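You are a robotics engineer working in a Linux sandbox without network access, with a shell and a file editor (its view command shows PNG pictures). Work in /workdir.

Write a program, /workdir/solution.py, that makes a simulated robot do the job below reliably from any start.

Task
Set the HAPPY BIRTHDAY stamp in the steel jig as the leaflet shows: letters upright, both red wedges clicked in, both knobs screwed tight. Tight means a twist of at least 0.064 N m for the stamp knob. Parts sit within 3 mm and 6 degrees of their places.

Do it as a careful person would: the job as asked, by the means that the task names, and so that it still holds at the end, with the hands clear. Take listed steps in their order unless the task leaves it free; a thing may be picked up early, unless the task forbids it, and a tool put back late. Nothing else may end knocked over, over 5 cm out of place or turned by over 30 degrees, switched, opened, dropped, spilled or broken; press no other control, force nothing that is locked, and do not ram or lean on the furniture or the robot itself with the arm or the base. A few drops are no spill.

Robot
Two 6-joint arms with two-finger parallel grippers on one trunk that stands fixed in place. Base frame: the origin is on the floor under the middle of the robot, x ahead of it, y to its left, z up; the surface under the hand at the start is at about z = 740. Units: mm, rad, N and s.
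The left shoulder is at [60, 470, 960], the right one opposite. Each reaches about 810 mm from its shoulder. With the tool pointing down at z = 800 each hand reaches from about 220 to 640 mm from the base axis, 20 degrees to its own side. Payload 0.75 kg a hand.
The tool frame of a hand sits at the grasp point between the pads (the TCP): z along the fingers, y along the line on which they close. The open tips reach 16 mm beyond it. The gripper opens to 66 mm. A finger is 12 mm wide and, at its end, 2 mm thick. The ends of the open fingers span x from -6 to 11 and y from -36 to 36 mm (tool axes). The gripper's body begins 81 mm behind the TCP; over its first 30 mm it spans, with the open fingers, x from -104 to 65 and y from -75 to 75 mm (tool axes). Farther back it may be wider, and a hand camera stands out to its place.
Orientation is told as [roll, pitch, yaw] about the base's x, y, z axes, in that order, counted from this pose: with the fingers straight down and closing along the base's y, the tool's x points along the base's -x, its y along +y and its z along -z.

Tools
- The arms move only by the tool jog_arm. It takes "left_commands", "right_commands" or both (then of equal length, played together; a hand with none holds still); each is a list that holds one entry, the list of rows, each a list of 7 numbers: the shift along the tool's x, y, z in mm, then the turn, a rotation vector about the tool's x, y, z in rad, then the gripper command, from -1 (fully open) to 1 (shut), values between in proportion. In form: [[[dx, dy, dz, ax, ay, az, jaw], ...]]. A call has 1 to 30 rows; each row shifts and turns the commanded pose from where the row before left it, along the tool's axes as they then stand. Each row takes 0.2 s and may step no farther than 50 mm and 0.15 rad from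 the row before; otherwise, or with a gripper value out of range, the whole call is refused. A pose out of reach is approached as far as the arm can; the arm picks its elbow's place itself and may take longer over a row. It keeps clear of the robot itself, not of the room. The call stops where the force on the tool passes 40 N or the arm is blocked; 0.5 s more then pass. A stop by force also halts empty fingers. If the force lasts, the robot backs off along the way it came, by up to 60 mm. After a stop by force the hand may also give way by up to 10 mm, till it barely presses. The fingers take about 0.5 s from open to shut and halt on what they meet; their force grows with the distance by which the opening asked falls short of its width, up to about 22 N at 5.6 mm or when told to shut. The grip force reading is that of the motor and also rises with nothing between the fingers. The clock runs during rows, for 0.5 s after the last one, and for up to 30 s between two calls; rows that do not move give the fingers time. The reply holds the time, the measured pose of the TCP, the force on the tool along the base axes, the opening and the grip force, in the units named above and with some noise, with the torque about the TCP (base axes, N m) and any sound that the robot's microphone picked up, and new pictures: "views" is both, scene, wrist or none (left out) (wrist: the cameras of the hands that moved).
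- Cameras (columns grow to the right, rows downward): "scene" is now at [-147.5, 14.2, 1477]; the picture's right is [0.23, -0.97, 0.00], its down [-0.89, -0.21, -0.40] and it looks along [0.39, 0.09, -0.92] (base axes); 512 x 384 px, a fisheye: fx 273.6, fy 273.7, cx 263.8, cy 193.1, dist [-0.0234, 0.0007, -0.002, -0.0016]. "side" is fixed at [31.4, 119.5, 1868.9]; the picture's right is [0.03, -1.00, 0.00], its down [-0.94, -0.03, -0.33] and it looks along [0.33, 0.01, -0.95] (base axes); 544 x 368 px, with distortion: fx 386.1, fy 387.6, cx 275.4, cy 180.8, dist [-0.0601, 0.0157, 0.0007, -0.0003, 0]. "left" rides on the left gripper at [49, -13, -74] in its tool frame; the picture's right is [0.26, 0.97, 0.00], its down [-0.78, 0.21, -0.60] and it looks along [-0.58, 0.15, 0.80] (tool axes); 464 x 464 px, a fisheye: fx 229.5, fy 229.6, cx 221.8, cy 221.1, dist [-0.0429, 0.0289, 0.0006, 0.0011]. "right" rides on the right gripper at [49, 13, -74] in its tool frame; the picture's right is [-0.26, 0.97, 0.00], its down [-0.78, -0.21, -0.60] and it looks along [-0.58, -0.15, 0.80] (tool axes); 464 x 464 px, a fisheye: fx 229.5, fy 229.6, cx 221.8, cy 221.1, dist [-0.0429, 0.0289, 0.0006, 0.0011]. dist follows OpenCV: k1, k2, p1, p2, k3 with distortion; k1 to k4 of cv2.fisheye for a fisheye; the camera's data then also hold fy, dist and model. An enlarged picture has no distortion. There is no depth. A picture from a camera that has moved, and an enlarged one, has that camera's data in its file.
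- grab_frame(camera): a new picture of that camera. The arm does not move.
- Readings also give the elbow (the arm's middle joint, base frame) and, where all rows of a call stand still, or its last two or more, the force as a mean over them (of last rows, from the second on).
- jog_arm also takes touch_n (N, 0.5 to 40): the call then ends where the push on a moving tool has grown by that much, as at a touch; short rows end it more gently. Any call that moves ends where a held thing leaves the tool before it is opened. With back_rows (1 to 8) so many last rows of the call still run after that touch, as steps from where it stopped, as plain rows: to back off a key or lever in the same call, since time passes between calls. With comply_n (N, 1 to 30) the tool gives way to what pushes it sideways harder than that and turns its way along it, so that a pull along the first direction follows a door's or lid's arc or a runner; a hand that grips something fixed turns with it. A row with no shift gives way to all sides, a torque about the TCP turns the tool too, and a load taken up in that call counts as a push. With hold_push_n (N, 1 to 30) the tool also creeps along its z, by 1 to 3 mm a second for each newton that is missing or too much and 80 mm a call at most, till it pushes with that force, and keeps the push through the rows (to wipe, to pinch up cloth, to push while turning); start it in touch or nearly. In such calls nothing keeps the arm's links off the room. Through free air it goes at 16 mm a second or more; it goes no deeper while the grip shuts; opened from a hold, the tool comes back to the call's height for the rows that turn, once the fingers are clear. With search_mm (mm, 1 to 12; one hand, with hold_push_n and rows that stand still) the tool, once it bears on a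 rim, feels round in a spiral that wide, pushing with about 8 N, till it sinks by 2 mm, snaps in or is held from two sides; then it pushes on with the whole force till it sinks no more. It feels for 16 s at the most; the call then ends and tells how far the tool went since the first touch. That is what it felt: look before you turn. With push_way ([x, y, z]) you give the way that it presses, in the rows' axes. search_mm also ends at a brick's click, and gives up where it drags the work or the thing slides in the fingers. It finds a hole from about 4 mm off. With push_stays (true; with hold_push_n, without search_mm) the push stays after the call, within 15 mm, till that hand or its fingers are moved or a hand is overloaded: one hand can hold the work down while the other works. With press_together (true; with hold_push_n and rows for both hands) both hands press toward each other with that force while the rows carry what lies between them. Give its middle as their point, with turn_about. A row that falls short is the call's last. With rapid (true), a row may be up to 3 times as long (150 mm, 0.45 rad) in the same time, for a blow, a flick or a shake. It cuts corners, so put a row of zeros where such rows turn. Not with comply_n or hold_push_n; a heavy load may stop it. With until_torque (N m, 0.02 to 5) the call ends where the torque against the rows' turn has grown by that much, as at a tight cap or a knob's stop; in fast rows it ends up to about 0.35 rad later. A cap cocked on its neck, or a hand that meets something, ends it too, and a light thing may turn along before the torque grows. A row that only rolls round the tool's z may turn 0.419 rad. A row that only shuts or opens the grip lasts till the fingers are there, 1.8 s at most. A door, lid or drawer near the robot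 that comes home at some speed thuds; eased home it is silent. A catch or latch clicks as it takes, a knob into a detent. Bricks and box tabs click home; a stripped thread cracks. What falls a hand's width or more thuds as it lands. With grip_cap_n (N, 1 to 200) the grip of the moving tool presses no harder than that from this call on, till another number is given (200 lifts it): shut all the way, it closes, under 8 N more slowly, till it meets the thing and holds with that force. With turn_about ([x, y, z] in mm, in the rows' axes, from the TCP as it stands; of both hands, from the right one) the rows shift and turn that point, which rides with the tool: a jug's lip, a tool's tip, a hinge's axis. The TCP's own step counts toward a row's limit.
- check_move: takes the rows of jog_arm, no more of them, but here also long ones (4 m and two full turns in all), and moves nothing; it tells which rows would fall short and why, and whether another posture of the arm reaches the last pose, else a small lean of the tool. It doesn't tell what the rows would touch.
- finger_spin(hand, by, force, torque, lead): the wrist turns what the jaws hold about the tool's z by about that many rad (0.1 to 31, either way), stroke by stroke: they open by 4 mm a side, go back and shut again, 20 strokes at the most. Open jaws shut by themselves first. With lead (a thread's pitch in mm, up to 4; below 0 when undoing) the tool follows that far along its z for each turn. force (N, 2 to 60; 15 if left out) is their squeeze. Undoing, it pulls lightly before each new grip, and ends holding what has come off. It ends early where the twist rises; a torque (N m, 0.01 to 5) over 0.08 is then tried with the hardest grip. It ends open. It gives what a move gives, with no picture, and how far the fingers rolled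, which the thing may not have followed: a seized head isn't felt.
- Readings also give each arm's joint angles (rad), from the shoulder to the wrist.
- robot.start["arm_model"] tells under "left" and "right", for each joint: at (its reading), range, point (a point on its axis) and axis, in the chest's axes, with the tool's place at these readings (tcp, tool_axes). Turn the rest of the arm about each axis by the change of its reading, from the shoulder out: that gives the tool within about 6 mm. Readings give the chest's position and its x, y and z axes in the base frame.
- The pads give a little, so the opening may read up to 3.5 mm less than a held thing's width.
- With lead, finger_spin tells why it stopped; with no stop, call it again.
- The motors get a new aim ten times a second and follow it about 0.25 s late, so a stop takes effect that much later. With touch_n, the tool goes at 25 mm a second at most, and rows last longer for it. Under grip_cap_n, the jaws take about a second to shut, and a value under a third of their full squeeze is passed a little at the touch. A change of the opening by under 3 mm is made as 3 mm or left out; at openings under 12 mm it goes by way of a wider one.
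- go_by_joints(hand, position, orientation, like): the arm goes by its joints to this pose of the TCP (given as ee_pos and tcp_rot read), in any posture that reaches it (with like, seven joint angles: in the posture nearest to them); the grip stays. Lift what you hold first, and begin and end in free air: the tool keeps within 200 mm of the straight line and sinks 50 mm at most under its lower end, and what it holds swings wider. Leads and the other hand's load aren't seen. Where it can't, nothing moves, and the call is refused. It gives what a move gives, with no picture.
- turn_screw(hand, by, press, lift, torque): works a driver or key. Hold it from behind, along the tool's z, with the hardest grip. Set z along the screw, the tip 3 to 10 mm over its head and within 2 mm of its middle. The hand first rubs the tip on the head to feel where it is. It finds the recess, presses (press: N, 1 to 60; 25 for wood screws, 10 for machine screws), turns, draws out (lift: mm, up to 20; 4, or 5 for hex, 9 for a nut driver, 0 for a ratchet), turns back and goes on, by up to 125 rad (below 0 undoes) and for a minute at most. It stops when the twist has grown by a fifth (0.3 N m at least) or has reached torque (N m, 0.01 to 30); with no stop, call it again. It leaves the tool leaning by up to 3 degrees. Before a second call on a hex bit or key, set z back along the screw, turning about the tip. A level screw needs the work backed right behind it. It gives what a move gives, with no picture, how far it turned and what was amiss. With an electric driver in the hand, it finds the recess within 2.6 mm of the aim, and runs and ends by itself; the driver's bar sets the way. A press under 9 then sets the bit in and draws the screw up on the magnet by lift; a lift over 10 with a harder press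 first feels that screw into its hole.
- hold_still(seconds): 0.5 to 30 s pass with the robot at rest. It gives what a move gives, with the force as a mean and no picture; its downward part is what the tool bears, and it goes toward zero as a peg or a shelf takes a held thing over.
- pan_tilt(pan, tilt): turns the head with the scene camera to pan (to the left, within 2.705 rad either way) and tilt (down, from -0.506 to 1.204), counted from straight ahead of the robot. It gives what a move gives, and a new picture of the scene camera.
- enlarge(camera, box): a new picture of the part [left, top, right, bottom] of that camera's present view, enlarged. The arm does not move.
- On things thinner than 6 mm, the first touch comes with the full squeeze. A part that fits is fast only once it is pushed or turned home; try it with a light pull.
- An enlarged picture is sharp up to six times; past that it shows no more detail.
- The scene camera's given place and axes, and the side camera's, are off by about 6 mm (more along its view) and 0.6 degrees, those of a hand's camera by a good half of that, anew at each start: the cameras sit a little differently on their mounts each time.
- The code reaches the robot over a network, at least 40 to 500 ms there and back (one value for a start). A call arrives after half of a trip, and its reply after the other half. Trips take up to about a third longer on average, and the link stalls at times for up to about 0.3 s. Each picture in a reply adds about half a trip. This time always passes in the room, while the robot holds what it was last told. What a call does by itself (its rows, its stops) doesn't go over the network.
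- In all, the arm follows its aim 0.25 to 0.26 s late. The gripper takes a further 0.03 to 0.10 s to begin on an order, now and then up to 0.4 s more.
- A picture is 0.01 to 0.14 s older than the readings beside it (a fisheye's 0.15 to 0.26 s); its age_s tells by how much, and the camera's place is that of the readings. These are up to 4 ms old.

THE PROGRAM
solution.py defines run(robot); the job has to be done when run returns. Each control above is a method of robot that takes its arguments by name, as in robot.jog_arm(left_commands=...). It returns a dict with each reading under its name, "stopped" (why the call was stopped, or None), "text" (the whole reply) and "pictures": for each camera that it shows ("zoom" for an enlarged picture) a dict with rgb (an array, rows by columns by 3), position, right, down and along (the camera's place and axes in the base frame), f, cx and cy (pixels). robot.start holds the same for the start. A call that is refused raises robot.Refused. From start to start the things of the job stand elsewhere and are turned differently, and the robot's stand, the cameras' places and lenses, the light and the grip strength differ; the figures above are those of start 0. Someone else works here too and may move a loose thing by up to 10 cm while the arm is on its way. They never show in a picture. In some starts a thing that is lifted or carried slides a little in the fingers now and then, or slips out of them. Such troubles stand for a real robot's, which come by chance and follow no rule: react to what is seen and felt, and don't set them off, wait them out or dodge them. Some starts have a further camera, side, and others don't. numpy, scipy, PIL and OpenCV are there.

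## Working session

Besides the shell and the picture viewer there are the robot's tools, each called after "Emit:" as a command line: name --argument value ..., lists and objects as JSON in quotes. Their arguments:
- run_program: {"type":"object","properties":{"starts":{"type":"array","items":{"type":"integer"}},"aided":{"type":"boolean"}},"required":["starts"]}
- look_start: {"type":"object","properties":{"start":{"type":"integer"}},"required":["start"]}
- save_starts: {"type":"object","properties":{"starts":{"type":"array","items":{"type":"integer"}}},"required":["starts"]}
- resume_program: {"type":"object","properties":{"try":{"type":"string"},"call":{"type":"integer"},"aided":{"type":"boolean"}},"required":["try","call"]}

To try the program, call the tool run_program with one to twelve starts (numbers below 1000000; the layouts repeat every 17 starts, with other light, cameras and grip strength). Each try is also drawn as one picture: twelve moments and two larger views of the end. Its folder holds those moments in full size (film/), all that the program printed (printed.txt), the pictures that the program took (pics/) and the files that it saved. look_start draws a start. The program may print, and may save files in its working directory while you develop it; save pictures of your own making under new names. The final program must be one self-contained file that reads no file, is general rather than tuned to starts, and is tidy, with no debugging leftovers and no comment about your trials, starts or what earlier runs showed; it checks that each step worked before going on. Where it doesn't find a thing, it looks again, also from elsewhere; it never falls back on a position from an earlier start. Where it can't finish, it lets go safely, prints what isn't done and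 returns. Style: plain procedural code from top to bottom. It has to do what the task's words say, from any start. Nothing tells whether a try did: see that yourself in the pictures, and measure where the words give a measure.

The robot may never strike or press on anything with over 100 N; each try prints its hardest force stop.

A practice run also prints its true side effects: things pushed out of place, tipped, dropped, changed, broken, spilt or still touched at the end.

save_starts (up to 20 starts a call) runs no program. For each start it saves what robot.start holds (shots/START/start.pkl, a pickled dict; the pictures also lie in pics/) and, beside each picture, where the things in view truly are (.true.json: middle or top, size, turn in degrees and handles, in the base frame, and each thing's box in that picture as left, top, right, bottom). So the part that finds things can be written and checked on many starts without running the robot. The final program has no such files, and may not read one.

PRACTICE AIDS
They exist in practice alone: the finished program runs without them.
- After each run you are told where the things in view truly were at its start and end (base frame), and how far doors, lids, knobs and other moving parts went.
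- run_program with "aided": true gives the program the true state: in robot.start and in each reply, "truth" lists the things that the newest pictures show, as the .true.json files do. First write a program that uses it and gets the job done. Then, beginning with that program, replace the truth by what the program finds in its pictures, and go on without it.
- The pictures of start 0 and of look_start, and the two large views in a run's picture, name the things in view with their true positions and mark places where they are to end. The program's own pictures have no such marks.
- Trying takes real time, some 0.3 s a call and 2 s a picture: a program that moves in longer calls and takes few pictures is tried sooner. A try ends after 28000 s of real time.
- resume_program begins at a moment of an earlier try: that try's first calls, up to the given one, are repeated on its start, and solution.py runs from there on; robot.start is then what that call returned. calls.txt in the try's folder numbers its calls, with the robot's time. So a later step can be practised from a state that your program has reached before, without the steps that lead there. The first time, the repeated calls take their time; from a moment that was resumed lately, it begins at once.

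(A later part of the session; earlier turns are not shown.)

```bash
cd /workdir && wc -l src/*.py dev/*.py dev/build.sh && cat dev/build.sh && cat src/p1*.py src/p2*.py
```

```text
   148 src/p1_geometry.py
   136 src/p2_models.py
   108 src/p3_fit.py
    86 src/p4_letters.py
   183 src/p5_survey.py
   129 src/p6_arms.py
   108 src/p7_clearance.py
   164 src/p8_calibration.py
   138 src/p9_plan.py
   136 src/pa_skills.py
    23 src/pb_search.py
   227 src/pc_steps.py
    42 src/pz_main.py
   110 dev/base.py
    44 dev/calib_data.py
    42 dev/calib_fit.py
    44 dev/explore1.py
    32 dev/explore2.py
    44 dev/explore3.py
    40 dev/explore4.py
    40 dev/explore5.py
    26 dev/explore6.py
    28 dev/explore7.py
    52 dev/glyph.py
    98 dev/hook.py
    19 dev/hook2.py
     9 dev/lay.py
    23 dev/lib.py
    47 dev/m_finger.py
    20 dev/m_frame.py
    61 dev/m_rest.py
    85 dev/meas.py
    17 dev/mont.py
    15 dev/plot.py
    57 dev/rig.py
     8 dev/t_b2.py
     9 dev/t_block.py
    18 dev/t_cal.py
    12 dev/t_log.py
     9 dev/t_moves.py
    36 dev/t_plan.py
    26 dev/t_stiff.py
    11 dev/t_stroke.py
    18 dev/t_survey.py
    25 dev/v1.py
     8 dev/v10.py
    11 dev/v11.py
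    19 dev/v12.py
    18 dev/v2.py
    20 dev/v3.py
    11 dev/v4.py
    23 dev/v5.py
    19 dev/v6.py
    20 dev/v7.py
     8 dev/v8.py
    12 dev/v9.py
    21 dev/x_knob1.py
    13 dev/x_knob2.py
    37 dev/x_knob3.py
    35 dev/x_knob4.py
    33 dev/x_knob5.py
    12 dev/build.sh
  3073 total
#!/bin/bash
# usage: build.sh [checkpoint.bin [experiment.py]]
cd /workdir
python3 - "$@" <<'P'
import glob,sys,base64
s=''.join(open(f).read() for f in sorted(glob.glob('src/p*.py')))
h=open('dev/hook.py').read().replace("exec(open('/workdir/dev/hook2.py').read())",open('dev/hook2.py').read())
if len(sys.argv)>1: h=h.replace("RESUME = None #RESUME","RESUME = %r"%base64.b64encode(open(sys.argv[1],'rb').read()))
if len(sys.argv)>2: h+=open(sys.argv[2]).read()
open('solution.py','w').write(s+h)
compile(s+h,'solution.py','exec')
P
"""Sets the HAPPY BIRTHDAY stamp in its steel jig, in the order that the leaflet gives.

The head camera finds the parts, and the stamps serve as landmarks for calibrating cameras and joints.
Each part is measured again by a hand camera before it is gripped, while it is held and once it is placed.
Units are mm, rad, N and s. A pose is a 4 x 4 matrix in the base frame unless it is said otherwise.
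"""
import itertools

import cv2
import numpy as np
from numpy.linalg import inv, norm
from scipy import ndimage
from scipy.optimize import least_squares
from scipy.spatial import ConvexHull
from scipy.spatial.transform import Rotation


class Record:
    """A bundle of named values."""

    def __init__(self, **values):
        vars(self).update(values)


class Trouble(Exception):
    """A step has not worked."""


# ---------------------------------------------------------------- poses and cameras

X, Y, Z = np.eye(3)
DEG = np.pi / 180
TABLE = 740.0


def rigid(shift=(0, 0, 0), turn=(0, 0, 0)):
    """The pose with this origin and rotation vector; arrays of them give arrays of poses."""
    shift, turn = np.broadcast_arrays(np.asarray(shift, float), np.asarray(turn, float))
    pose = np.zeros(shift.shape[:-1] + (4, 4))
    if turn.size:
        pose[..., :3, :3] = Rotation.from_rotvec(turn.reshape(-1, 3).copy()).as_matrix().reshape(turn.shape + (3,))
    pose[..., :3, 3] = shift
    pose[..., 3, 3] = 1
    return pose


def about(axis, angle):
    return rigid(turn=np.multiply.outer(angle, axis))


def origin(pose):
    return pose[..., :3, 3]


def turn_of(pose):
    return Rotation.from_matrix(pose[..., :3, :3]).as_rotvec()


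def heading(pose):
    return np.arctan2(pose[1, 0], pose[0, 0])


def carry(pose, points):
    """Points given in a pose's own axes, in the axes that the pose is given in."""
    points = np.asarray(points, float)
    moved = points @ np.swapaxes(pose[..., :3, :3], -1, -2)
    return moved + (origin(pose) if points.ndim == 1 else origin(pose)[..., None, :])


def unit(vectors):
    return vectors / (norm(vectors, axis=-1, keepdims=True) + 1e-12)


def view_of(picture):
    """A picture of the robot's with its camera's nominal pose."""
    u, _, vt = np.linalg.svd(np.array([picture['right'], picture['down'], picture['along']], float).T)
    pose = rigid(picture['position'])
    pose[:3, :3] = u @ vt
    return Record(rgb=np.asarray(picture['rgb']), pose=pose,
                  focal=np.array([picture['f'], picture.get('fy', picture['f'])], float),
                  centre=np.array([picture['cx'], picture['cy']], float),
                  fisheye=picture['dist'] if picture.get('model') == 'fisheye' else None)


def project(view, points):
    local = (np.asarray(points, float) - origin(view.pose)) @ view.pose[:3, :3]
    if view.fisheye is None:
        return local[..., :2] / np.maximum(local[..., 2:], 1e-3) * view.focal + view.centre
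    angle = np.arctan2(norm(local[..., :2], axis=-1, keepdims=True), local[..., 2:])
    radius = angle * np.polyval([*view.fisheye[::-1], 1], angle ** 2)
    return unit(local[..., :2]) * radius * view.focal + view.centre


def rays(view, pixels):
    """The directions in which a view without distortion sees these pixels."""
    flat = (np.asarray(pixels, float) - view.centre) / view.focal
    return np.concatenate([flat, np.ones_like(flat[..., :1])], -1) @ view.pose[:3, :3].T


def on_level(view, pixels, height):
    way = rays(view, pixels)
    return origin(view.pose) + way * (height - view.pose[2, 3]) / way[..., 2:]


def in_picture(view, pixels, border):
    size = np.array(view.rgb.shape[1::-1])
    return ((pixels >= border) & (pixels <= size - 1 - border)).all(-1)


def sample(image, pixels):
    pixels = pixels.astype(np.float32)
    return cv2.remap(image, pixels[..., 0], pixels[..., 1], cv2.INTER_LINEAR, borderMode=cv2.BORDER_REPLICATE)


# ---------------------------------------------------------------- the arms' kinematics

UPPER_ARM, FOREARM, HAND = np.array([59.55, 0, 300]), 300.0, 199.8
SIDES = {'left': 1, 'right': -1}
DOWN = np.diag([-1.0, 1, -1, 1])


def links(arm, joints):
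    """The poses of upper arm, forearm and tool at these joint angles."""
    q = np.moveaxis(np.asarray(joints, float), -1, 0)
    upper = rigid(arm.shoulder, np.multiply.outer(q[0], Z)) @ about(Y, q[1])
    fore = upper @ rigid(UPPER_ARM, np.multiply.outer(q[2], Y))
    wrist = fore @ rigid(FOREARM * Z, np.multiply.outer(q[3], Z)) @ about(Y, q[4])
    return upper, fore, wrist @ rigid(HAND * Z, np.multiply.outer(q[5], Z))


def tool_at(arm, joints):
    return links(arm, joints)[2]


def joints_for(arm, tool):
    """The joint angles, elbow up and wrist bent down, for poses of the tool; nan where out of reach."""
    wrist = origin(tool) - HAND * tool[..., :3, 2] - arm.shoulder
    upper, lean = norm(UPPER_ARM), np.arctan2(UPPER_ARM[0], UPPER_ARM[2])
    cosine = ((wrist ** 2).sum(-1) - upper ** 2 - FOREARM ** 2) / (2 * upper * FOREARM)
    bend = np.arccos(np.clip(cosine, -1, 1))
    waist = np.arctan2(wrist[..., 1], wrist[..., 0])
    slope = np.arctan2(norm(wrist[..., :2], axis=-1), wrist[..., 2])
    shoulder = slope - np.arctan2(FOREARM * np.sin(bend), upper + FOREARM * np.cos(bend)) - lean
    rest = about(Y, -shoulder - bend - lean) @ about(Z, -waist) @ tool
    joints = np.stack([waist, shoulder, bend + lean, np.arctan2(rest[..., 1, 2], rest[..., 0, 2]),
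                       np.arccos(np.clip(rest[..., 2, 2], -1, 1)),
                       np.arctan2(rest[..., 2, 1], -rest[..., 2, 0])], -1)
    return np.where((np.abs(cosine) <= 1)[..., None], joints, np.nan)


# ---------------------------------------------------------------- the parts' shapes

def block(xs, ys, zs):
    return np.array(list(itertools.product(xs, ys, zs)), float)


def turned(profile, x=0.0, sides=32):
    """The corners of a solid of revolution about z, from its (height, radius) pairs."""
    angles = (np.arange(sides) + 0.5) * 2 * np.pi / sides
    return np.array([(x + r * np.cos(a), r * np.sin(a), z) for z, r in profile for a in angles])


def patch(xs, ys, z):
    return np.array([(xs[0], ys[0], z), (xs[1], ys[0], z), (xs[1], ys[1], z), (xs[0], ys[1], z)], float)


def faces_of(solid):
    return np.unique(ConvexHull(solid).equations.round(5), axis=0)


def shape_of(solids, marks=(), spacing=1.5):
    """A part's model from convex solids and polygons painted on it.

    It holds points along the outer edges, each with the edge's direction and the normals of its two faces.
    """
    faces = [faces_of(solid) for solid in solids]
    edges = []
    for solid, planes in zip(solids, faces):
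        on = np.abs(solid @ planes[:, :3].T + planes[:, 3]) < 0.01
        for i, j in zip(*np.nonzero(np.triu(on.T.astype(int) @ on == 2, 1))):
            edges.append((*solid[on[:, i] & on[:, j]], planes[i, :3], planes[j, :3]))
    for mark in marks:
        normal = unit(np.cross(mark[1] - mark[0], mark[2] - mark[1]))
        edges += [(a, b, normal, normal) for a, b in zip(mark, np.roll(mark, 1, 0))]
    rows = []
    for a, b, first, second in edges:
        count = max(1, int(norm(b - a) / spacing))
        rows += [(a + (b - a) * (k + 0.5) / count, unit(b - a), first, second) for k in range(count)]
    points, ways, first, second = np.array(rows).transpose(1, 0, 2)
    fold = (first * second).sum(1)
    buried = np.zeros(len(points), bool)
    for own, other in ((first, second), (second, first)):
        probe = points + 0.4 * unit(other - fold[:, None] * own) - 0.03 * own
        for planes in faces:
            buried |= (probe @ planes[:, :3].T + planes[:, 3] < 0).all(1) & (fold < 0.9999)
    keep = ~buried
    corners = np.vstack(solids)
    return Record(solids=solids, faces=faces, points=points[keep], ways=ways[keep], first=first[keep],
                  second=second[keep], sharp=((fold < 0.87) | (fold > 0.9999))[keep], corners=corners,
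                  middle=(corners.min(0) + corners.max(0)) / 2)


STAMP_HEIGHT, STAMP_DEPTH = 36.0, 20.0
FRAME_HEIGHT, SLOT_END, SLOT_MIDDLE, STUD_X, STUD_TOP = 16.0, 71.5, 21.0, 96.0, 28.0
JIG_HEIGHT = 8.0
WEDGE_THICKNESS = 13.0
RED_LINE = (-6.7, 6.7), (-8.9, -6.8)


def frame_shape():
    heights, along = (0, FRAME_HEIGHT), (-SLOT_END, SLOT_END)
    solids = [block(along, (-10.5, 10.5), heights)]
    marks = []
    for s in (-1, 1):
        solids += [block(along, (31.5 * s, 40 * s), heights), block((SLOT_END * s, 114 * s), (-40, 40), heights),
                   turned([(FRAME_HEIGHT, 3), (STUD_TOP - 0.8, 3), (STUD_TOP, 2.2)], STUD_X * s, 16)]
        y = SLOT_MIDDLE * s
        marks.append(np.array([(74, y, FRAME_HEIGHT), (83, y - 7, FRAME_HEIGHT), (83, y + 7, FRAME_HEIGHT)], float))
    return shape_of(solids, marks, 2.0)


def jig_shape():
    stop = np.vstack([block((-15, 15), (0, 8), (JIG_HEIGHT,)), block((-15, 15), (0,), (13,)),
                      block((-15, 15), (2.5, 8), (16,))])
    places = [rigid((x, 40.5, 0)) for x in (-85, 85)] + [rigid((114.6, 0, 0), -90 * DEG * Z)]
    stops = [carry(about(Z, a) @ place, stop) for a in (0, np.pi) for place in places]
    tabs = [block((127.5 * s, 148 * s), (-12, 12), (0, 4)) for s in (-1, 1)]
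    return shape_of(stops + tabs + [block((-127.5, 127.5), (-53.2, 53.2), (0, JIG_HEIGHT))], spacing=2.0)


def wedge_shape():
    """Upright, with its tip at the origin."""
    body = np.vstack([block((-4.4, 4.4), (-9.85, 9.85), (0,)), block((-6.5, 6.5), (-9.85, 9.85), (10, 38))])
    return shape_of([body] + [block((-6.5, 6.5), (9.85 * s, 13.6 * s), (16, 19)) for s in (-1, 1)], spacing=1.0)


def knob_shape():
    """Upright, with the mouth of its hole at the origin."""
    hole = turned([(0, 3.3)], sides=12)[::-1]
    return shape_of([turned([(0, 10.5), (1, 11), (22, 8.5)]), turned([(22, 8.5), (29, 14), (41, 14), (46, 9)])],
                    [hole], 1.0)


# A finger at its tip and at its root: its span in x, its span in y outward from the opening, and its z.
FINGER = ((-0.94, 8.55), (-13.7, 21.5)), ((-0.09, 2.8), (3.45, 15.2)), (16.43, -20.0)
FINGERTIP = np.array([3.8, 0, 15.0])


def kind_of(name, shape, colour, rests, twins=(0,), grips=(), rounding=0.0):
    """A kind of part.

    Rests are the turns in which it can lie on a level, the steadiest first. Twins are the turns about its own z
    that change nothing. Grips are the (axis, point, width) at which the fingertips may close on it; they give the
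    grasps, which are poses of the tool in the part's axes.
    """
    rests = [rigid(turn=turn) for turn in rests]
    rests = [rigid(-carry(rest, shape.middle) * (1, 1, 0) - carry(rest, shape.corners)[:, 2].min() * Z) @ rest
             for rest in rests]
    boxes = [(rigid((s.min(0) + s.max(0)) / 2), np.ptp(s, axis=0) / 2, rounding) for s in shape.solids]
    leans = about(Z, np.array([0, np.pi]))[:, None] @ about(Y, np.arange(0, 360, 5) * DEG) @ rigid(-FINGERTIP)
    grasps = [(rigid(point, np.cross(Y, axis) * np.pi / 2) @ lean, width)
              for axis, point, width in grips for lean in leans.reshape(-1, 4, 4)]
    return Record(name=name, shape=shape, colour=colour, rests=rests, twins=about(Z, np.array(twins) * DEG),
                  grasps=np.array([grasp for grasp, _ in grasps]), widths=np.array([width for _, width in grasps]),
                  boxes=boxes, radius=norm(shape.corners - shape.middle, axis=1).max())


def stamp_kind(length, marks, twins):
    shape = shape_of([block((-length / 2, length / 2), (-10, 10), (0, STAMP_HEIGHT))], marks, 1.0)
    grips = [(axis, (0, 0, z), width) for z in (23, 14, 30) for axis, width in ((Y, STAMP_DEPTH), (X, length))]
    return kind_of('stamp', shape, 'tan', [0 * X, 90 * DEG * Y, 90 * DEG * X, np.pi * X], twins, grips)


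LETTER_STAMP = stamp_kind(16.0, [patch(*RED_LINE, STAMP_HEIGHT)], (0,))
FLOWER_STAMP = stamp_kind(24.0, [], (0, 180))
FRAME = kind_of('frame', frame_shape(), 'teal', [0 * X], (0,), [(Y, (x, 0, 7), 21.0) for x in (0, -15, 15)])
WEDGE = kind_of('wedge', wedge_shape(), 'red', [90 * DEG * Y, 180 * DEG * X], (0, 180),
                [(Y, (0, 0, 28), 19.7), (Y, (0, 0, 8), 19.7), (Z, (0, 0, 19), 38.0)])
KNOB = kind_of('knob', knob_shape(), 'brown', [86 * DEG * Y, 0 * X, 180 * DEG * X], range(0, 360, 15),
               [(Y, (0, 0, 35), 28.0), (Z, (0, 0, 23), 46.0)], 8.0)
JIG = kind_of('jig', jig_shape(), 'grey', [0 * X], (0, 180))
DRAWING = kind_of('drawing', shape_of([block((-194, 194), (117, 257), (-0.1, 0))], spacing=8.0), 'teal', [0 * X])
DRAWING.rests = [rigid(-94 * Y, 60 * DEG * X)]
LEAFLET = kind_of('leaflet', shape_of([block((-211, 211), (0, 305), (-40, 0))], spacing=8.0), 'grey', [0 * X])
```

```bash
cd /workdir && cat src/p3*.py src/p4*.py src/p5*.py
```

```text
# ---------------------------------------------------------------- fitting a shape to a picture's edges

def hidden_by(faces, eye, points, margin):
    """Which points lie behind a convex solid, grown by a margin, as seen from the eye."""
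    near = faces[:, :3] @ eye + faces[:, 3] - margin
    far = points @ faces[:, :3].T + faces[:, 3] - margin
    crossing = near / (near - far + 1e-12)
    enter = np.where((near > 0) & (far <= 0), crossing, 0).max(1)
    leave = np.where((near <= 0) & (far > 0), crossing, 1).min(1)
    return (enter < leave) & ~((near > 0) & (far > 0)).any(1)


def edges_in_view(view, shape, pose, screens):
    """Which of a shape's edge points a view shows. Screens are the (faces, pose, margin) of other solids."""
    eye = carry(inv(pose), origin(view.pose))
    first, second = (((eye - shape.points) * normal).sum(1) > 0 for normal in (shape.first, shape.second))
    shown = (first != second) | (first & second & shape.sharp)
    shown = np.flatnonzero(shown & in_picture(view, project(view, carry(pose, shape.points)), 5))
    for faces, place, margin in [(faces, pose, -0.15) for faces in shape.faces] + screens:
        back = inv(place)
        shown = shown[~hidden_by(faces, carry(back, origin(view.pose)), carry(back @ pose, shape.points[shown]), margin)]
    return shown


def edges_across(view, pixels, normals, reach):
    """The picture's edges along each normal: their offsets in pixels, and how clear each is, from 0 to 1."""
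    steps = np.arange(-reach - 4, reach + 5)
    along = normals[:, ::-1] * (1, -1)
    grid = (pixels[:, None, None] + steps[:, None, None] * normals[:, None, None]
            + np.arange(-3, 4)[:, None] * along[:, None, None])
    strip = sample(view.rgb, grid.reshape(len(pixels), -1, 2)).reshape(len(pixels), len(steps), -1, 3)
    strip = strip.mean(2, dtype=np.float32)
    level = ndimage.uniform_filter1d(strip, 7, axis=1) + 10
    slope = ndimage.gaussian_filter1d(strip, 1.0, axis=1, order=1)
    grey = level / level.sum(2, keepdims=True) * slope.sum(2, keepdims=True)
    size = norm(grey, axis=2) + 2.5 * norm(slope - grey, axis=2)
    before, after = np.roll(size, 1, 1), np.roll(size, -1, 1)
    crisp = size - (np.roll(size, 3, 1) + np.roll(size, -3, 1)) / 2
    contrast = np.maximum(crisp - 1.5 * np.median(size), 0) / level.mean(2)
    clear = np.where((size > before) & (size >= after), contrast / (contrast + 0.04), 0)
    offsets = steps + np.clip(0.5 * (before - after) / (before - 2 * size + after - 1e-9), -0.5, 0.5)
    return offsets[:, 4:-4], clear[:, 4:-4]


GUESSES = np.vstack([np.zeros(6), np.random.default_rng(0).normal(size=(2500, 6))])


def fit(views, shape, pose, spread, axes=None, screens=()):
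    """Fit a shape's pose to the edges in some views.

    Spread is how far the given pose may be off: three shifts and three turns in degrees, in the base's axes or in
    those of the pose `axes`. Returns the pose, the share of its edges that were found and its remaining spread.
    """
    pivot = rigid(carry(pose, shape.middle))
    if axes is not None:
        pivot[:3, :3] = axes[:3, :3]
    local = inv(pivot) @ pose
    spread = np.asarray(spread, float) * np.repeat([1, DEG], 3)

    def posed(x):
        return pivot @ rigid((x * spread)[..., :3], (x * spread)[..., 3:]) @ local

    def measure(x, reach):
        """The edges near the outline at x, and how far each unit of x moves the outline across them."""
        poses, lines = posed(x + np.vstack([np.zeros(6), 0.01 * np.eye(6)])), []
        for view in views:
            shown = edges_in_view(view, shape, poses[0], list(screens))
            shown = shown[::1 + len(shown) // 500]
            if len(shown):
                pixels = project(view, carry(poses, shape.points[shown]))
                ahead = project(view, carry(poses[0], shape.points[shown] + 0.01 * shape.ways[shown]))
                normals = unit(ahead - pixels[0])[:, ::-1] * (1, -1)
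                lines.append((view, pixels[0], normals, 100 * ((pixels[1:] - pixels[0]) * normals).sum(2).T))
        if sum(len(line[1]) for line in lines) < 12:
            return None
        slopes = np.vstack([line[3] for line in lines])
        scale = np.sqrt((slopes ** 2).sum(1).mean())
        reach = int(np.clip(reach * scale, 5, 90))
        offsets, clear = (np.vstack(part) for part in zip(*(edges_across(*line[:3], reach) for line in lines)))
        return slopes, scale, reach, offsets, clear

    x = np.zeros(6)
    for width in (1.0, 0.35, 0.12):
        found = measure(x, 3 * width)
        if found is None:
            return pose, 0.0, spread / np.repeat([1, DEG], 3)
        slopes, scale, reach, offsets, clear = found
        if width * scale < 1:
            break
        blur = max(0.8, 0.2 * width * scale)
        score = np.minimum(ndimage.gaussian_filter1d(clear, blur, axis=1, mode='constant') * blur * 2.5, 1)
        columns = np.clip(np.rint(width * GUESSES @ slopes.T).astype(int) + reach, 0, 2 * reach)
        total = score[np.arange(len(score)), columns].mean(1) - 0.004 * ((x + width * GUESSES) ** 2).sum(1)
        x = x + width * GUESSES[total.argmax()]
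    for blurs in ((3, 2, 2, 1.5), (1.5, 1, 1, 1)):
        slopes, _, _, offsets, clear = measure(x, 0) or found
        step, rows = np.zeros(6), np.arange(len(slopes))
        for blur in blurs:
            weights = clear * np.exp(-0.5 * ((offsets - (slopes @ step)[:, None]) / blur) ** 2)
            best = weights.argmax(1)
            weighted = slopes.T * weights[rows, best]
            information = weighted @ slopes + np.eye(6)
            step = np.linalg.solve(information, weighted @ offsets[rows, best] - x)
        x = x + step
    share = (weights[rows, best] > 0.15).mean()
    return posed(x), share, np.sqrt(np.diag(inv(information))) * spread / np.repeat([1, DEG], 3)


# ---------------------------------------------------------------- reading a stamp's top

def bar(left, right, low, high):
    return [(left, low), (right, low), (right, high), (left, high)]


def slant(x0, y0, x1, y1, width):
    return [(x0, y0), (x0 + width, y0), (x1 + width, y1), (x1, y1)]


def bowl(right, low, high):
    angles = np.linspace(-np.pi / 2, np.pi / 2, 13)
    r, y = (high - low) / 2, (low + high) / 2
    outer = [(-5, low), *zip(right - r + r * np.cos(angles), y + r * np.sin(angles)), (-5, high)]
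    inner = [(-5, low + 2.1), *zip(right - r - 0.6 + (r - 2.1) * np.cos(angles), y + (r - 2.1) * np.sin(angles)),
             (-5, high - 2.1)]
    return outer + inner[::-1]


STEM = bar(-5.3, -2.6, -4.7, 8.2)
GLYPHS = {
    'A': [slant(-6.3, -4.7, -1.6, 8.2, 2.7), slant(3.6, -4.7, -1.1, 8.2, 2.7), bar(-3.5, 3.5, -1.4, 0.6)],
    'B': [STEM, bowl(5.3, 1.0, 8.2), bowl(6.0, -4.7, 3.0)],
    'D': [STEM, bowl(6.1, -4.7, 8.2)],
    'E': [bar(-4.9, -2.2, -4.7, 8.2), bar(-4, 5.2, 6.1, 8.2), bar(-4, 4.6, 0.8, 2.9), bar(-4, 5.5, -4.7, -2.6)],
    'F': [bar(-4.4, -1.7, -4.7, 8.2), bar(-4, 5.1, 6.1, 8.2), bar(-4, 4.8, 0.0, 2.1)],
    'H': [STEM, bar(2.8, 5.5, -4.7, 8.2), bar(-3, 3, 0.8, 3.1)],
    'I': [bar(-1.35, 1.35, -4.7, 8.2)],
    'K': [STEM, slant(-5.0, 0.2, 3.0, 8.2, 3.1), slant(3.4, -4.7, -2.3, 2.5, 3.2)],
    'L': [bar(-4.4, -1.7, -4.7, 8.2), bar(-4, 5.2, -4.7, -2.6)],
    'P': [bar(-4.9, -2.2, -4.7, 8.2), bowl(5.8, -0.1, 8.2)],
    'R': [STEM, bowl(5.6, 0.2, 8.2), slant(3.4, -4.7, 0.0, 0.8, 3.0)],
    'T': [bar(-5.5, 5.5, 6.1, 8.2), bar(-1.35, 1.35, -4.7, 8.2)],
    'Y': [bar(-1.35, 1.35, -4.7, 0.8), slant(-1.4, 0.6, -5.9, 8.2, 2.8), slant(-1.4, 0.6, 3.1, 8.2, 2.8)],
}
FLOWER = '*'
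SIGNS = [*GLYPHS, FLOWER]


def top_pattern(sign):
    """The middle 15 x 19 mm of a stamp's top, a pixel to a mm with y along the rows, centred and normalised."""
    image = np.full((190, 150, 3), 240, np.uint8)
    ring = np.exp(2j * np.pi * np.arange(24) / 24)
    if sign == FLOWER:
        discs = [(petal + 3.1 * ring, (215, 70, 100)) for petal in 4.7 * ring[::4]] + [(2.9 * ring, (245, 190, 70))]
        paints = [(np.c_[disc.real, disc.imag], colour) for disc, colour in discs]
    else:
        paints = [(stroke, (35, 35, 35)) for stroke in GLYPHS[sign]] + [(bar(*np.ravel(RED_LINE)), (200, 50, 55))]
    for polygon, colour in paints:
        cv2.fillPoly(image, [np.rint(np.array(polygon) * 160 + (1192, 1512)).astype(np.int32)], colour, shift=4)
    image = cv2.resize(cv2.GaussianBlur(image.astype(np.float32), (0, 0), 4), (15, 19), interpolation=cv2.INTER_AREA)
    image -= image.mean((0, 1))
    return image / norm(image)


PATTERNS = {sign: top_pattern(sign) for sign in SIGNS}


def likeness(view, pose, signs, reach):
    """How well each sign matches on a stamp's top, for shifts in y and x of up to reach, a mm apart."""
    x, y = np.meshgrid(np.arange(-2 * reach - 14.5, 2 * reach + 15), np.arange(-2 * reach - 18.5, 2 * reach + 19))
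    pixels = project(view, carry(pose, np.stack([x / 2, y / 2, np.full_like(x, STAMP_HEIGHT)], -1)))
    image = cv2.resize(sample(view.rgb, pixels).astype(np.float32), None, fx=0.5, fy=0.5, interpolation=cv2.INTER_AREA)
    return np.array([cv2.matchTemplate(image, PATTERNS[sign], cv2.TM_CCOEFF_NORMED) for sign in signs])


def peak_of(scores):
    """The shift in x and y from the middle of a table of scores to its peak."""
    row, column = np.add(np.unravel_index(scores[1:-1, 1:-1].argmax(), np.subtract(scores.shape, 2)), 1)
    a, b, c = np.array([scores[row, column - 1:column + 2], scores[row - 1:row + 2, column]]).T
    nudge = np.clip(0.5 * (a - c) / (a - 2 * b + c - 1e-9), -1, 1)
    return np.array([*((column, row) + nudge - len(scores) // 2), 0])


def read_top(view, pose, reach, step):
    """Read a stamp at turns `step` degrees apart: its sign, its pose, the match, and the lead over other readings."""
    turns = np.arange(0, 360, step) * DEG
    poses = pose @ about(Z, turns)
    scores = np.array([likeness(view, trial, SIGNS, reach) for trial in poses])
    table = scores.max((2, 3))
    turn, sign = np.unravel_index(table.argmax(), table.shape)
    match = table[turn, sign]
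    table[(np.cos(turns - turns[turn]) > 0.7) | (SIGNS[sign] == FLOWER), sign] = 0
    return SIGNS[sign], poses[turn] @ rigid(peak_of(scores[turn, sign])), match, match - table.max()


# ---------------------------------------------------------------- the survey by the head camera

RESTING = (2, 2, 0.3, 0.1, 0.1, 5)


def thing_of(kind, pose):
    return Record(kind=kind, pose=pose, sign=None, lead=0.0, set=False, troubles=0)


def middle_of(thing):
    return carry(thing.pose, thing.kind.shape.middle)


def upright(thing):
    return thing.pose[2, 2] > 0.95


def stitch(whole, tiles):
    """One view without distortion from pictures that one camera took from one place."""
    view = Record(pose=whole.pose, focal=np.array([1000.0, 1000.0]), centre=np.array([900.0, 520.0]), fisheye=None)
    points = origin(view.pose) + 1000 * rays(view, np.stack(np.meshgrid(np.arange(1800), np.arange(900)), -1))
    view.rgb = sample(whole.rgb, project(whole, points))
    depth = np.zeros(points.shape[:2])
    for tile in tiles:
        pixels = project(tile, points)
        inside = np.minimum(pixels, np.array(tile.rgb.shape[1::-1]) - 1 - pixels).min(-1)
        view.rgb[inside > depth] = sample(tile.rgb, pixels)[inside > depth]
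        depth = np.maximum(depth, inside)
    return view


def level_grid(xs, ys, height):
    x, y = np.meshgrid(xs, ys, indexing='ij')
    return np.stack([x, y, np.full(x.shape, height)], -1)


def colours_in(view):
    """Masks of the parts' colours, judged against the table's so that the light's cast drops out."""
    smooth = cv2.GaussianBlur(view.rgb.astype(np.float32), (0, 0), 1)
    level = np.log(smooth + 8)
    tint = level[..., ::2] - level[..., 1:2]
    table = sample(tint, project(view, level_grid(range(300, 640, 10), range(-400, 400, 10), TABLE)))
    red, blue = np.moveaxis(tint - np.median(table, (0, 1)), -1, 0)
    hue = np.arctan2(blue - 0.15, red - 0.11) / DEG
    warm = (red > 0.13) & (np.hypot(blue - 0.15, red - 0.11) > 0.15)
    bare, glare = np.hypot(red, blue) < 0.09, smooth[..., 1] > 245
    return {'table': bare, 'teal': red < -0.13, 'red': warm & (hue > -18), 'wood': warm & (hue < -18),
            'brown': warm & (hue < -18) & (hue > -53), 'tan': warm & (hue < -53),
            'grey': ~bare & ~warm & ~glare & (red > 0), 'glare': glare}


def blobs_in(mask, least):
    """The boxes (left, top, width, height) round a mask's larger blobs, the largest first."""
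    mask = cv2.morphologyEx(mask.astype(np.uint8), cv2.MORPH_OPEN, np.ones((3, 3), np.uint8))
    stats = cv2.connectedComponentsWithStats(mask)[2][1:]
    return [row[:4] for row in stats[np.argsort(-stats[:, 4])] if row[4] >= least]


def table_bounds(view, mask):
    """The near right and the far left corner of the table top that the view shows."""
    grid = level_grid(np.arange(150, 1100, 4.0), np.arange(-850, 750, 4.0), TABLE)
    bare = sample(mask.astype(np.uint8), project(view, grid))
    rows, columns = (np.flatnonzero(bare.mean(axis) > 0.2) for axis in (1, 0))
    return grid[rows[0], columns[0], :2], grid[rows[-1], columns[-1], :2]


def silhouette(view, solids, pose, corner=(0, 0), size=None):
    mask = np.zeros(size or view.rgb.shape[:2], np.uint8)
    for solid in solids:
        pixels = np.rint(16 * (project(view, carry(pose, solid)) - corner)).astype(np.int32)
        cv2.fillConvexPoly(mask, cv2.convexHull(pixels), 1, shift=4)
    return mask


def best_match(view, evidence, blob, kinds, yaws, rests=None, level=TABLE):
    """The kind and resting pose that explain most of the picture at a blob, and how well they agree with it.

    Evidence has one layer for the part's colour and one for a stamp's top: 1 for, -1 against, 0 where unknown.
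    """
    centre = blob[:2] + blob[2:] / 2
    best, most = (None, None, 0.0), 0.0
    for kind in kinds:
        for rest in kind.rests[:rests]:
            height = level + carry(rest, kind.shape.middle)[2]
            spot = on_level(view, centre, height)
            half = int(kind.radius * view.focal[0] / ((spot - origin(view.pose)) @ view.pose[:3, 2])) + 8
            span = np.maximum(blob[2:] // 2, 10)
            areas = [cv2.getRectSubPix(layer, tuple(2 * (span + half) + 1), tuple(centre)) for layer in evidence]
            for pose in rigid(spot - (height - level) * Z, np.multiply.outer(yaws, Z)) @ rest:
                window = centre - half, (2 * half + 1, 2 * half + 1)
                body = silhouette(view, kind.shape.solids, pose, *window).astype(np.float32)
                shows_top = kind.name == 'stamp' and carry(inv(pose), origin(view.pose))[2] > STAMP_HEIGHT
                top = silhouette(view, [kind.shape.corners[1::2]] * int(shows_top), pose, *window).astype(np.float32)
                scores = sum(cv2.matchTemplate(area, pattern, cv2.TM_CCORR)
                             for area, pattern in zip(areas, (body - top, top)) if pattern.any())
                _, score, _, at = cv2.minMaxLoc(scores)
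                if score > most:
                    shift = on_level(view, centre + at - span, height) - spot
                    best, most = (kind, rigid(shift) @ pose, score / body.sum()), score
    return best


def find_all(view, colours, free, kinds, least, step, most=99, legible=False):
    """The things of these kinds in the free part of a view, which is left smaller by them.

    With legible, only stamps that stand and can be read are taken.
    """
    found, tried = [], set()
    seeds = colours[kinds[0].colour]
    own = colours['wood'] if kinds[0].colour in ('tan', 'brown') else seeds
    votes = [np.where(own, 1, np.where(colours['glare'], 0, -1)), np.where(own | colours['table'], -1, 1)]
    while len(found) < most:
        blobs = [blob for blob in blobs_in(seeds & free, least) if tuple(blob) not in tried]
        if not blobs:
            break
        tried.add(tuple(blobs[0]))
        evidence = [np.where(free, layer, -0.2).astype(np.float32) for layer in votes]
        kind, pose, score = best_match(view, evidence, blobs[0], kinds, np.arange(0, 360, step) * DEG, legible or None)
        thing = thing_of(kind, pose)
        if score > 0.35 and (kind.name == 'stamp' and identify(view, thing, 5, 10) or not legible):
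            turns = range(0, 180, 30) if thing.sign == FLOWER else (0,)
            fits = [fit([view], thing.kind.shape, thing.pose @ about(Z, turn * DEG), RESTING) for turn in turns]
            thing.pose, thing.share, _ = max(fits, key=lambda result: result[1])
            thing.score = score
            claim(view, free, thing)
            found.append(thing)
    return found


def claim(view, free, thing):
    free &= cv2.dilate(silhouette(view, thing.kind.shape.solids, thing.pose), np.ones((3, 3), np.uint8)) == 0


def identify(view, stamp, reach, step):
    """Read a stamp's top if the view shows it, and keep the reading if it is the clearest so far."""
    if unit(carry(inv(stamp.pose), origin(view.pose)) - STAMP_HEIGHT * Z)[2] < 0.25:
        return False
    sign, pose, match, lead = read_top(view, stamp.pose, reach, step)
    if match > 0.72 and lead * match > stamp.lead:
        stamp.sign, stamp.lead, stamp.pose = sign, lead * match, pose
        stamp.kind = FLOWER_STAMP if sign == FLOWER else LETTER_STAMP
    return match > 0.72


def find_leaflet(view, colours):
    """The leaflet, by the teal drawing on it."""
    teal = ndimage.minimum_filter(ndimage.binary_fill_holes(ndimage.maximum_filter(colours['teal'], 15)), 15)
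    evidence = [np.where(teal, 1, -1).astype(np.float32)]
    for blob in blobs_in(teal, 20000):
        _, pose, score = best_match(view, evidence, blob, [DRAWING], np.arange(-120, -59, 3) * DEG)
        if score > 0.7:
            return thing_of(LEAFLET, fit([view], DRAWING.shape, pose, (6, 6, 1, 0.2, 0.2, 2))[0])
    return None


def survey(view, fixtures):
    """The table's bounds, and all things in the head camera's view apart from the fixtures that are known."""
    colours = colours_in(view)
    low, high = table_bounds(view, colours['table'])
    free = silhouette(view, [block(*zip(low + 3, high - 3), (TABLE,))], np.eye(4)) > 0
    known = {thing.kind.name for thing in fixtures}
    things = [] if 'leaflet' in known else list(filter(None, [find_leaflet(view, colours)]))
    for thing in fixtures + things:
        if thing.kind is not JIG:
            claim(view, free, thing)
    if 'frame' not in known:
        for frame in find_all(view, colours, free, [FRAME], 2000, 6, 1):
            arrows = carry(frame.pose, level_grid((-81, -80, -79, 79, 80, 81), (-22, -20, 20, 22), FRAME_HEIGHT))
            shine = sample(view.rgb, project(view, arrows))[..., 0]
            if shine[:3].mean() > shine[3:].mean():
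                frame.pose = frame.pose @ about(Z, np.pi)
            things.append(frame)
    things += find_all(view, colours, free, [WEDGE], 150, 12)
    things += find_all(view, colours, free, [KNOB], 150, 12)
    for legible in (True, False):
        things += find_all(view, colours, free, [LETTER_STAMP, FLOWER_STAMP], 80, 20, legible=legible)
    if 'jig' not in known:
        for jig in find_all(view, colours, free, [JIG], 8000, 6, 1):
            jig.pose = jig.pose @ JIG.twins[int(jig.pose[1, 0] > 0)]
            things.append(jig)
    return (low, high), things
```

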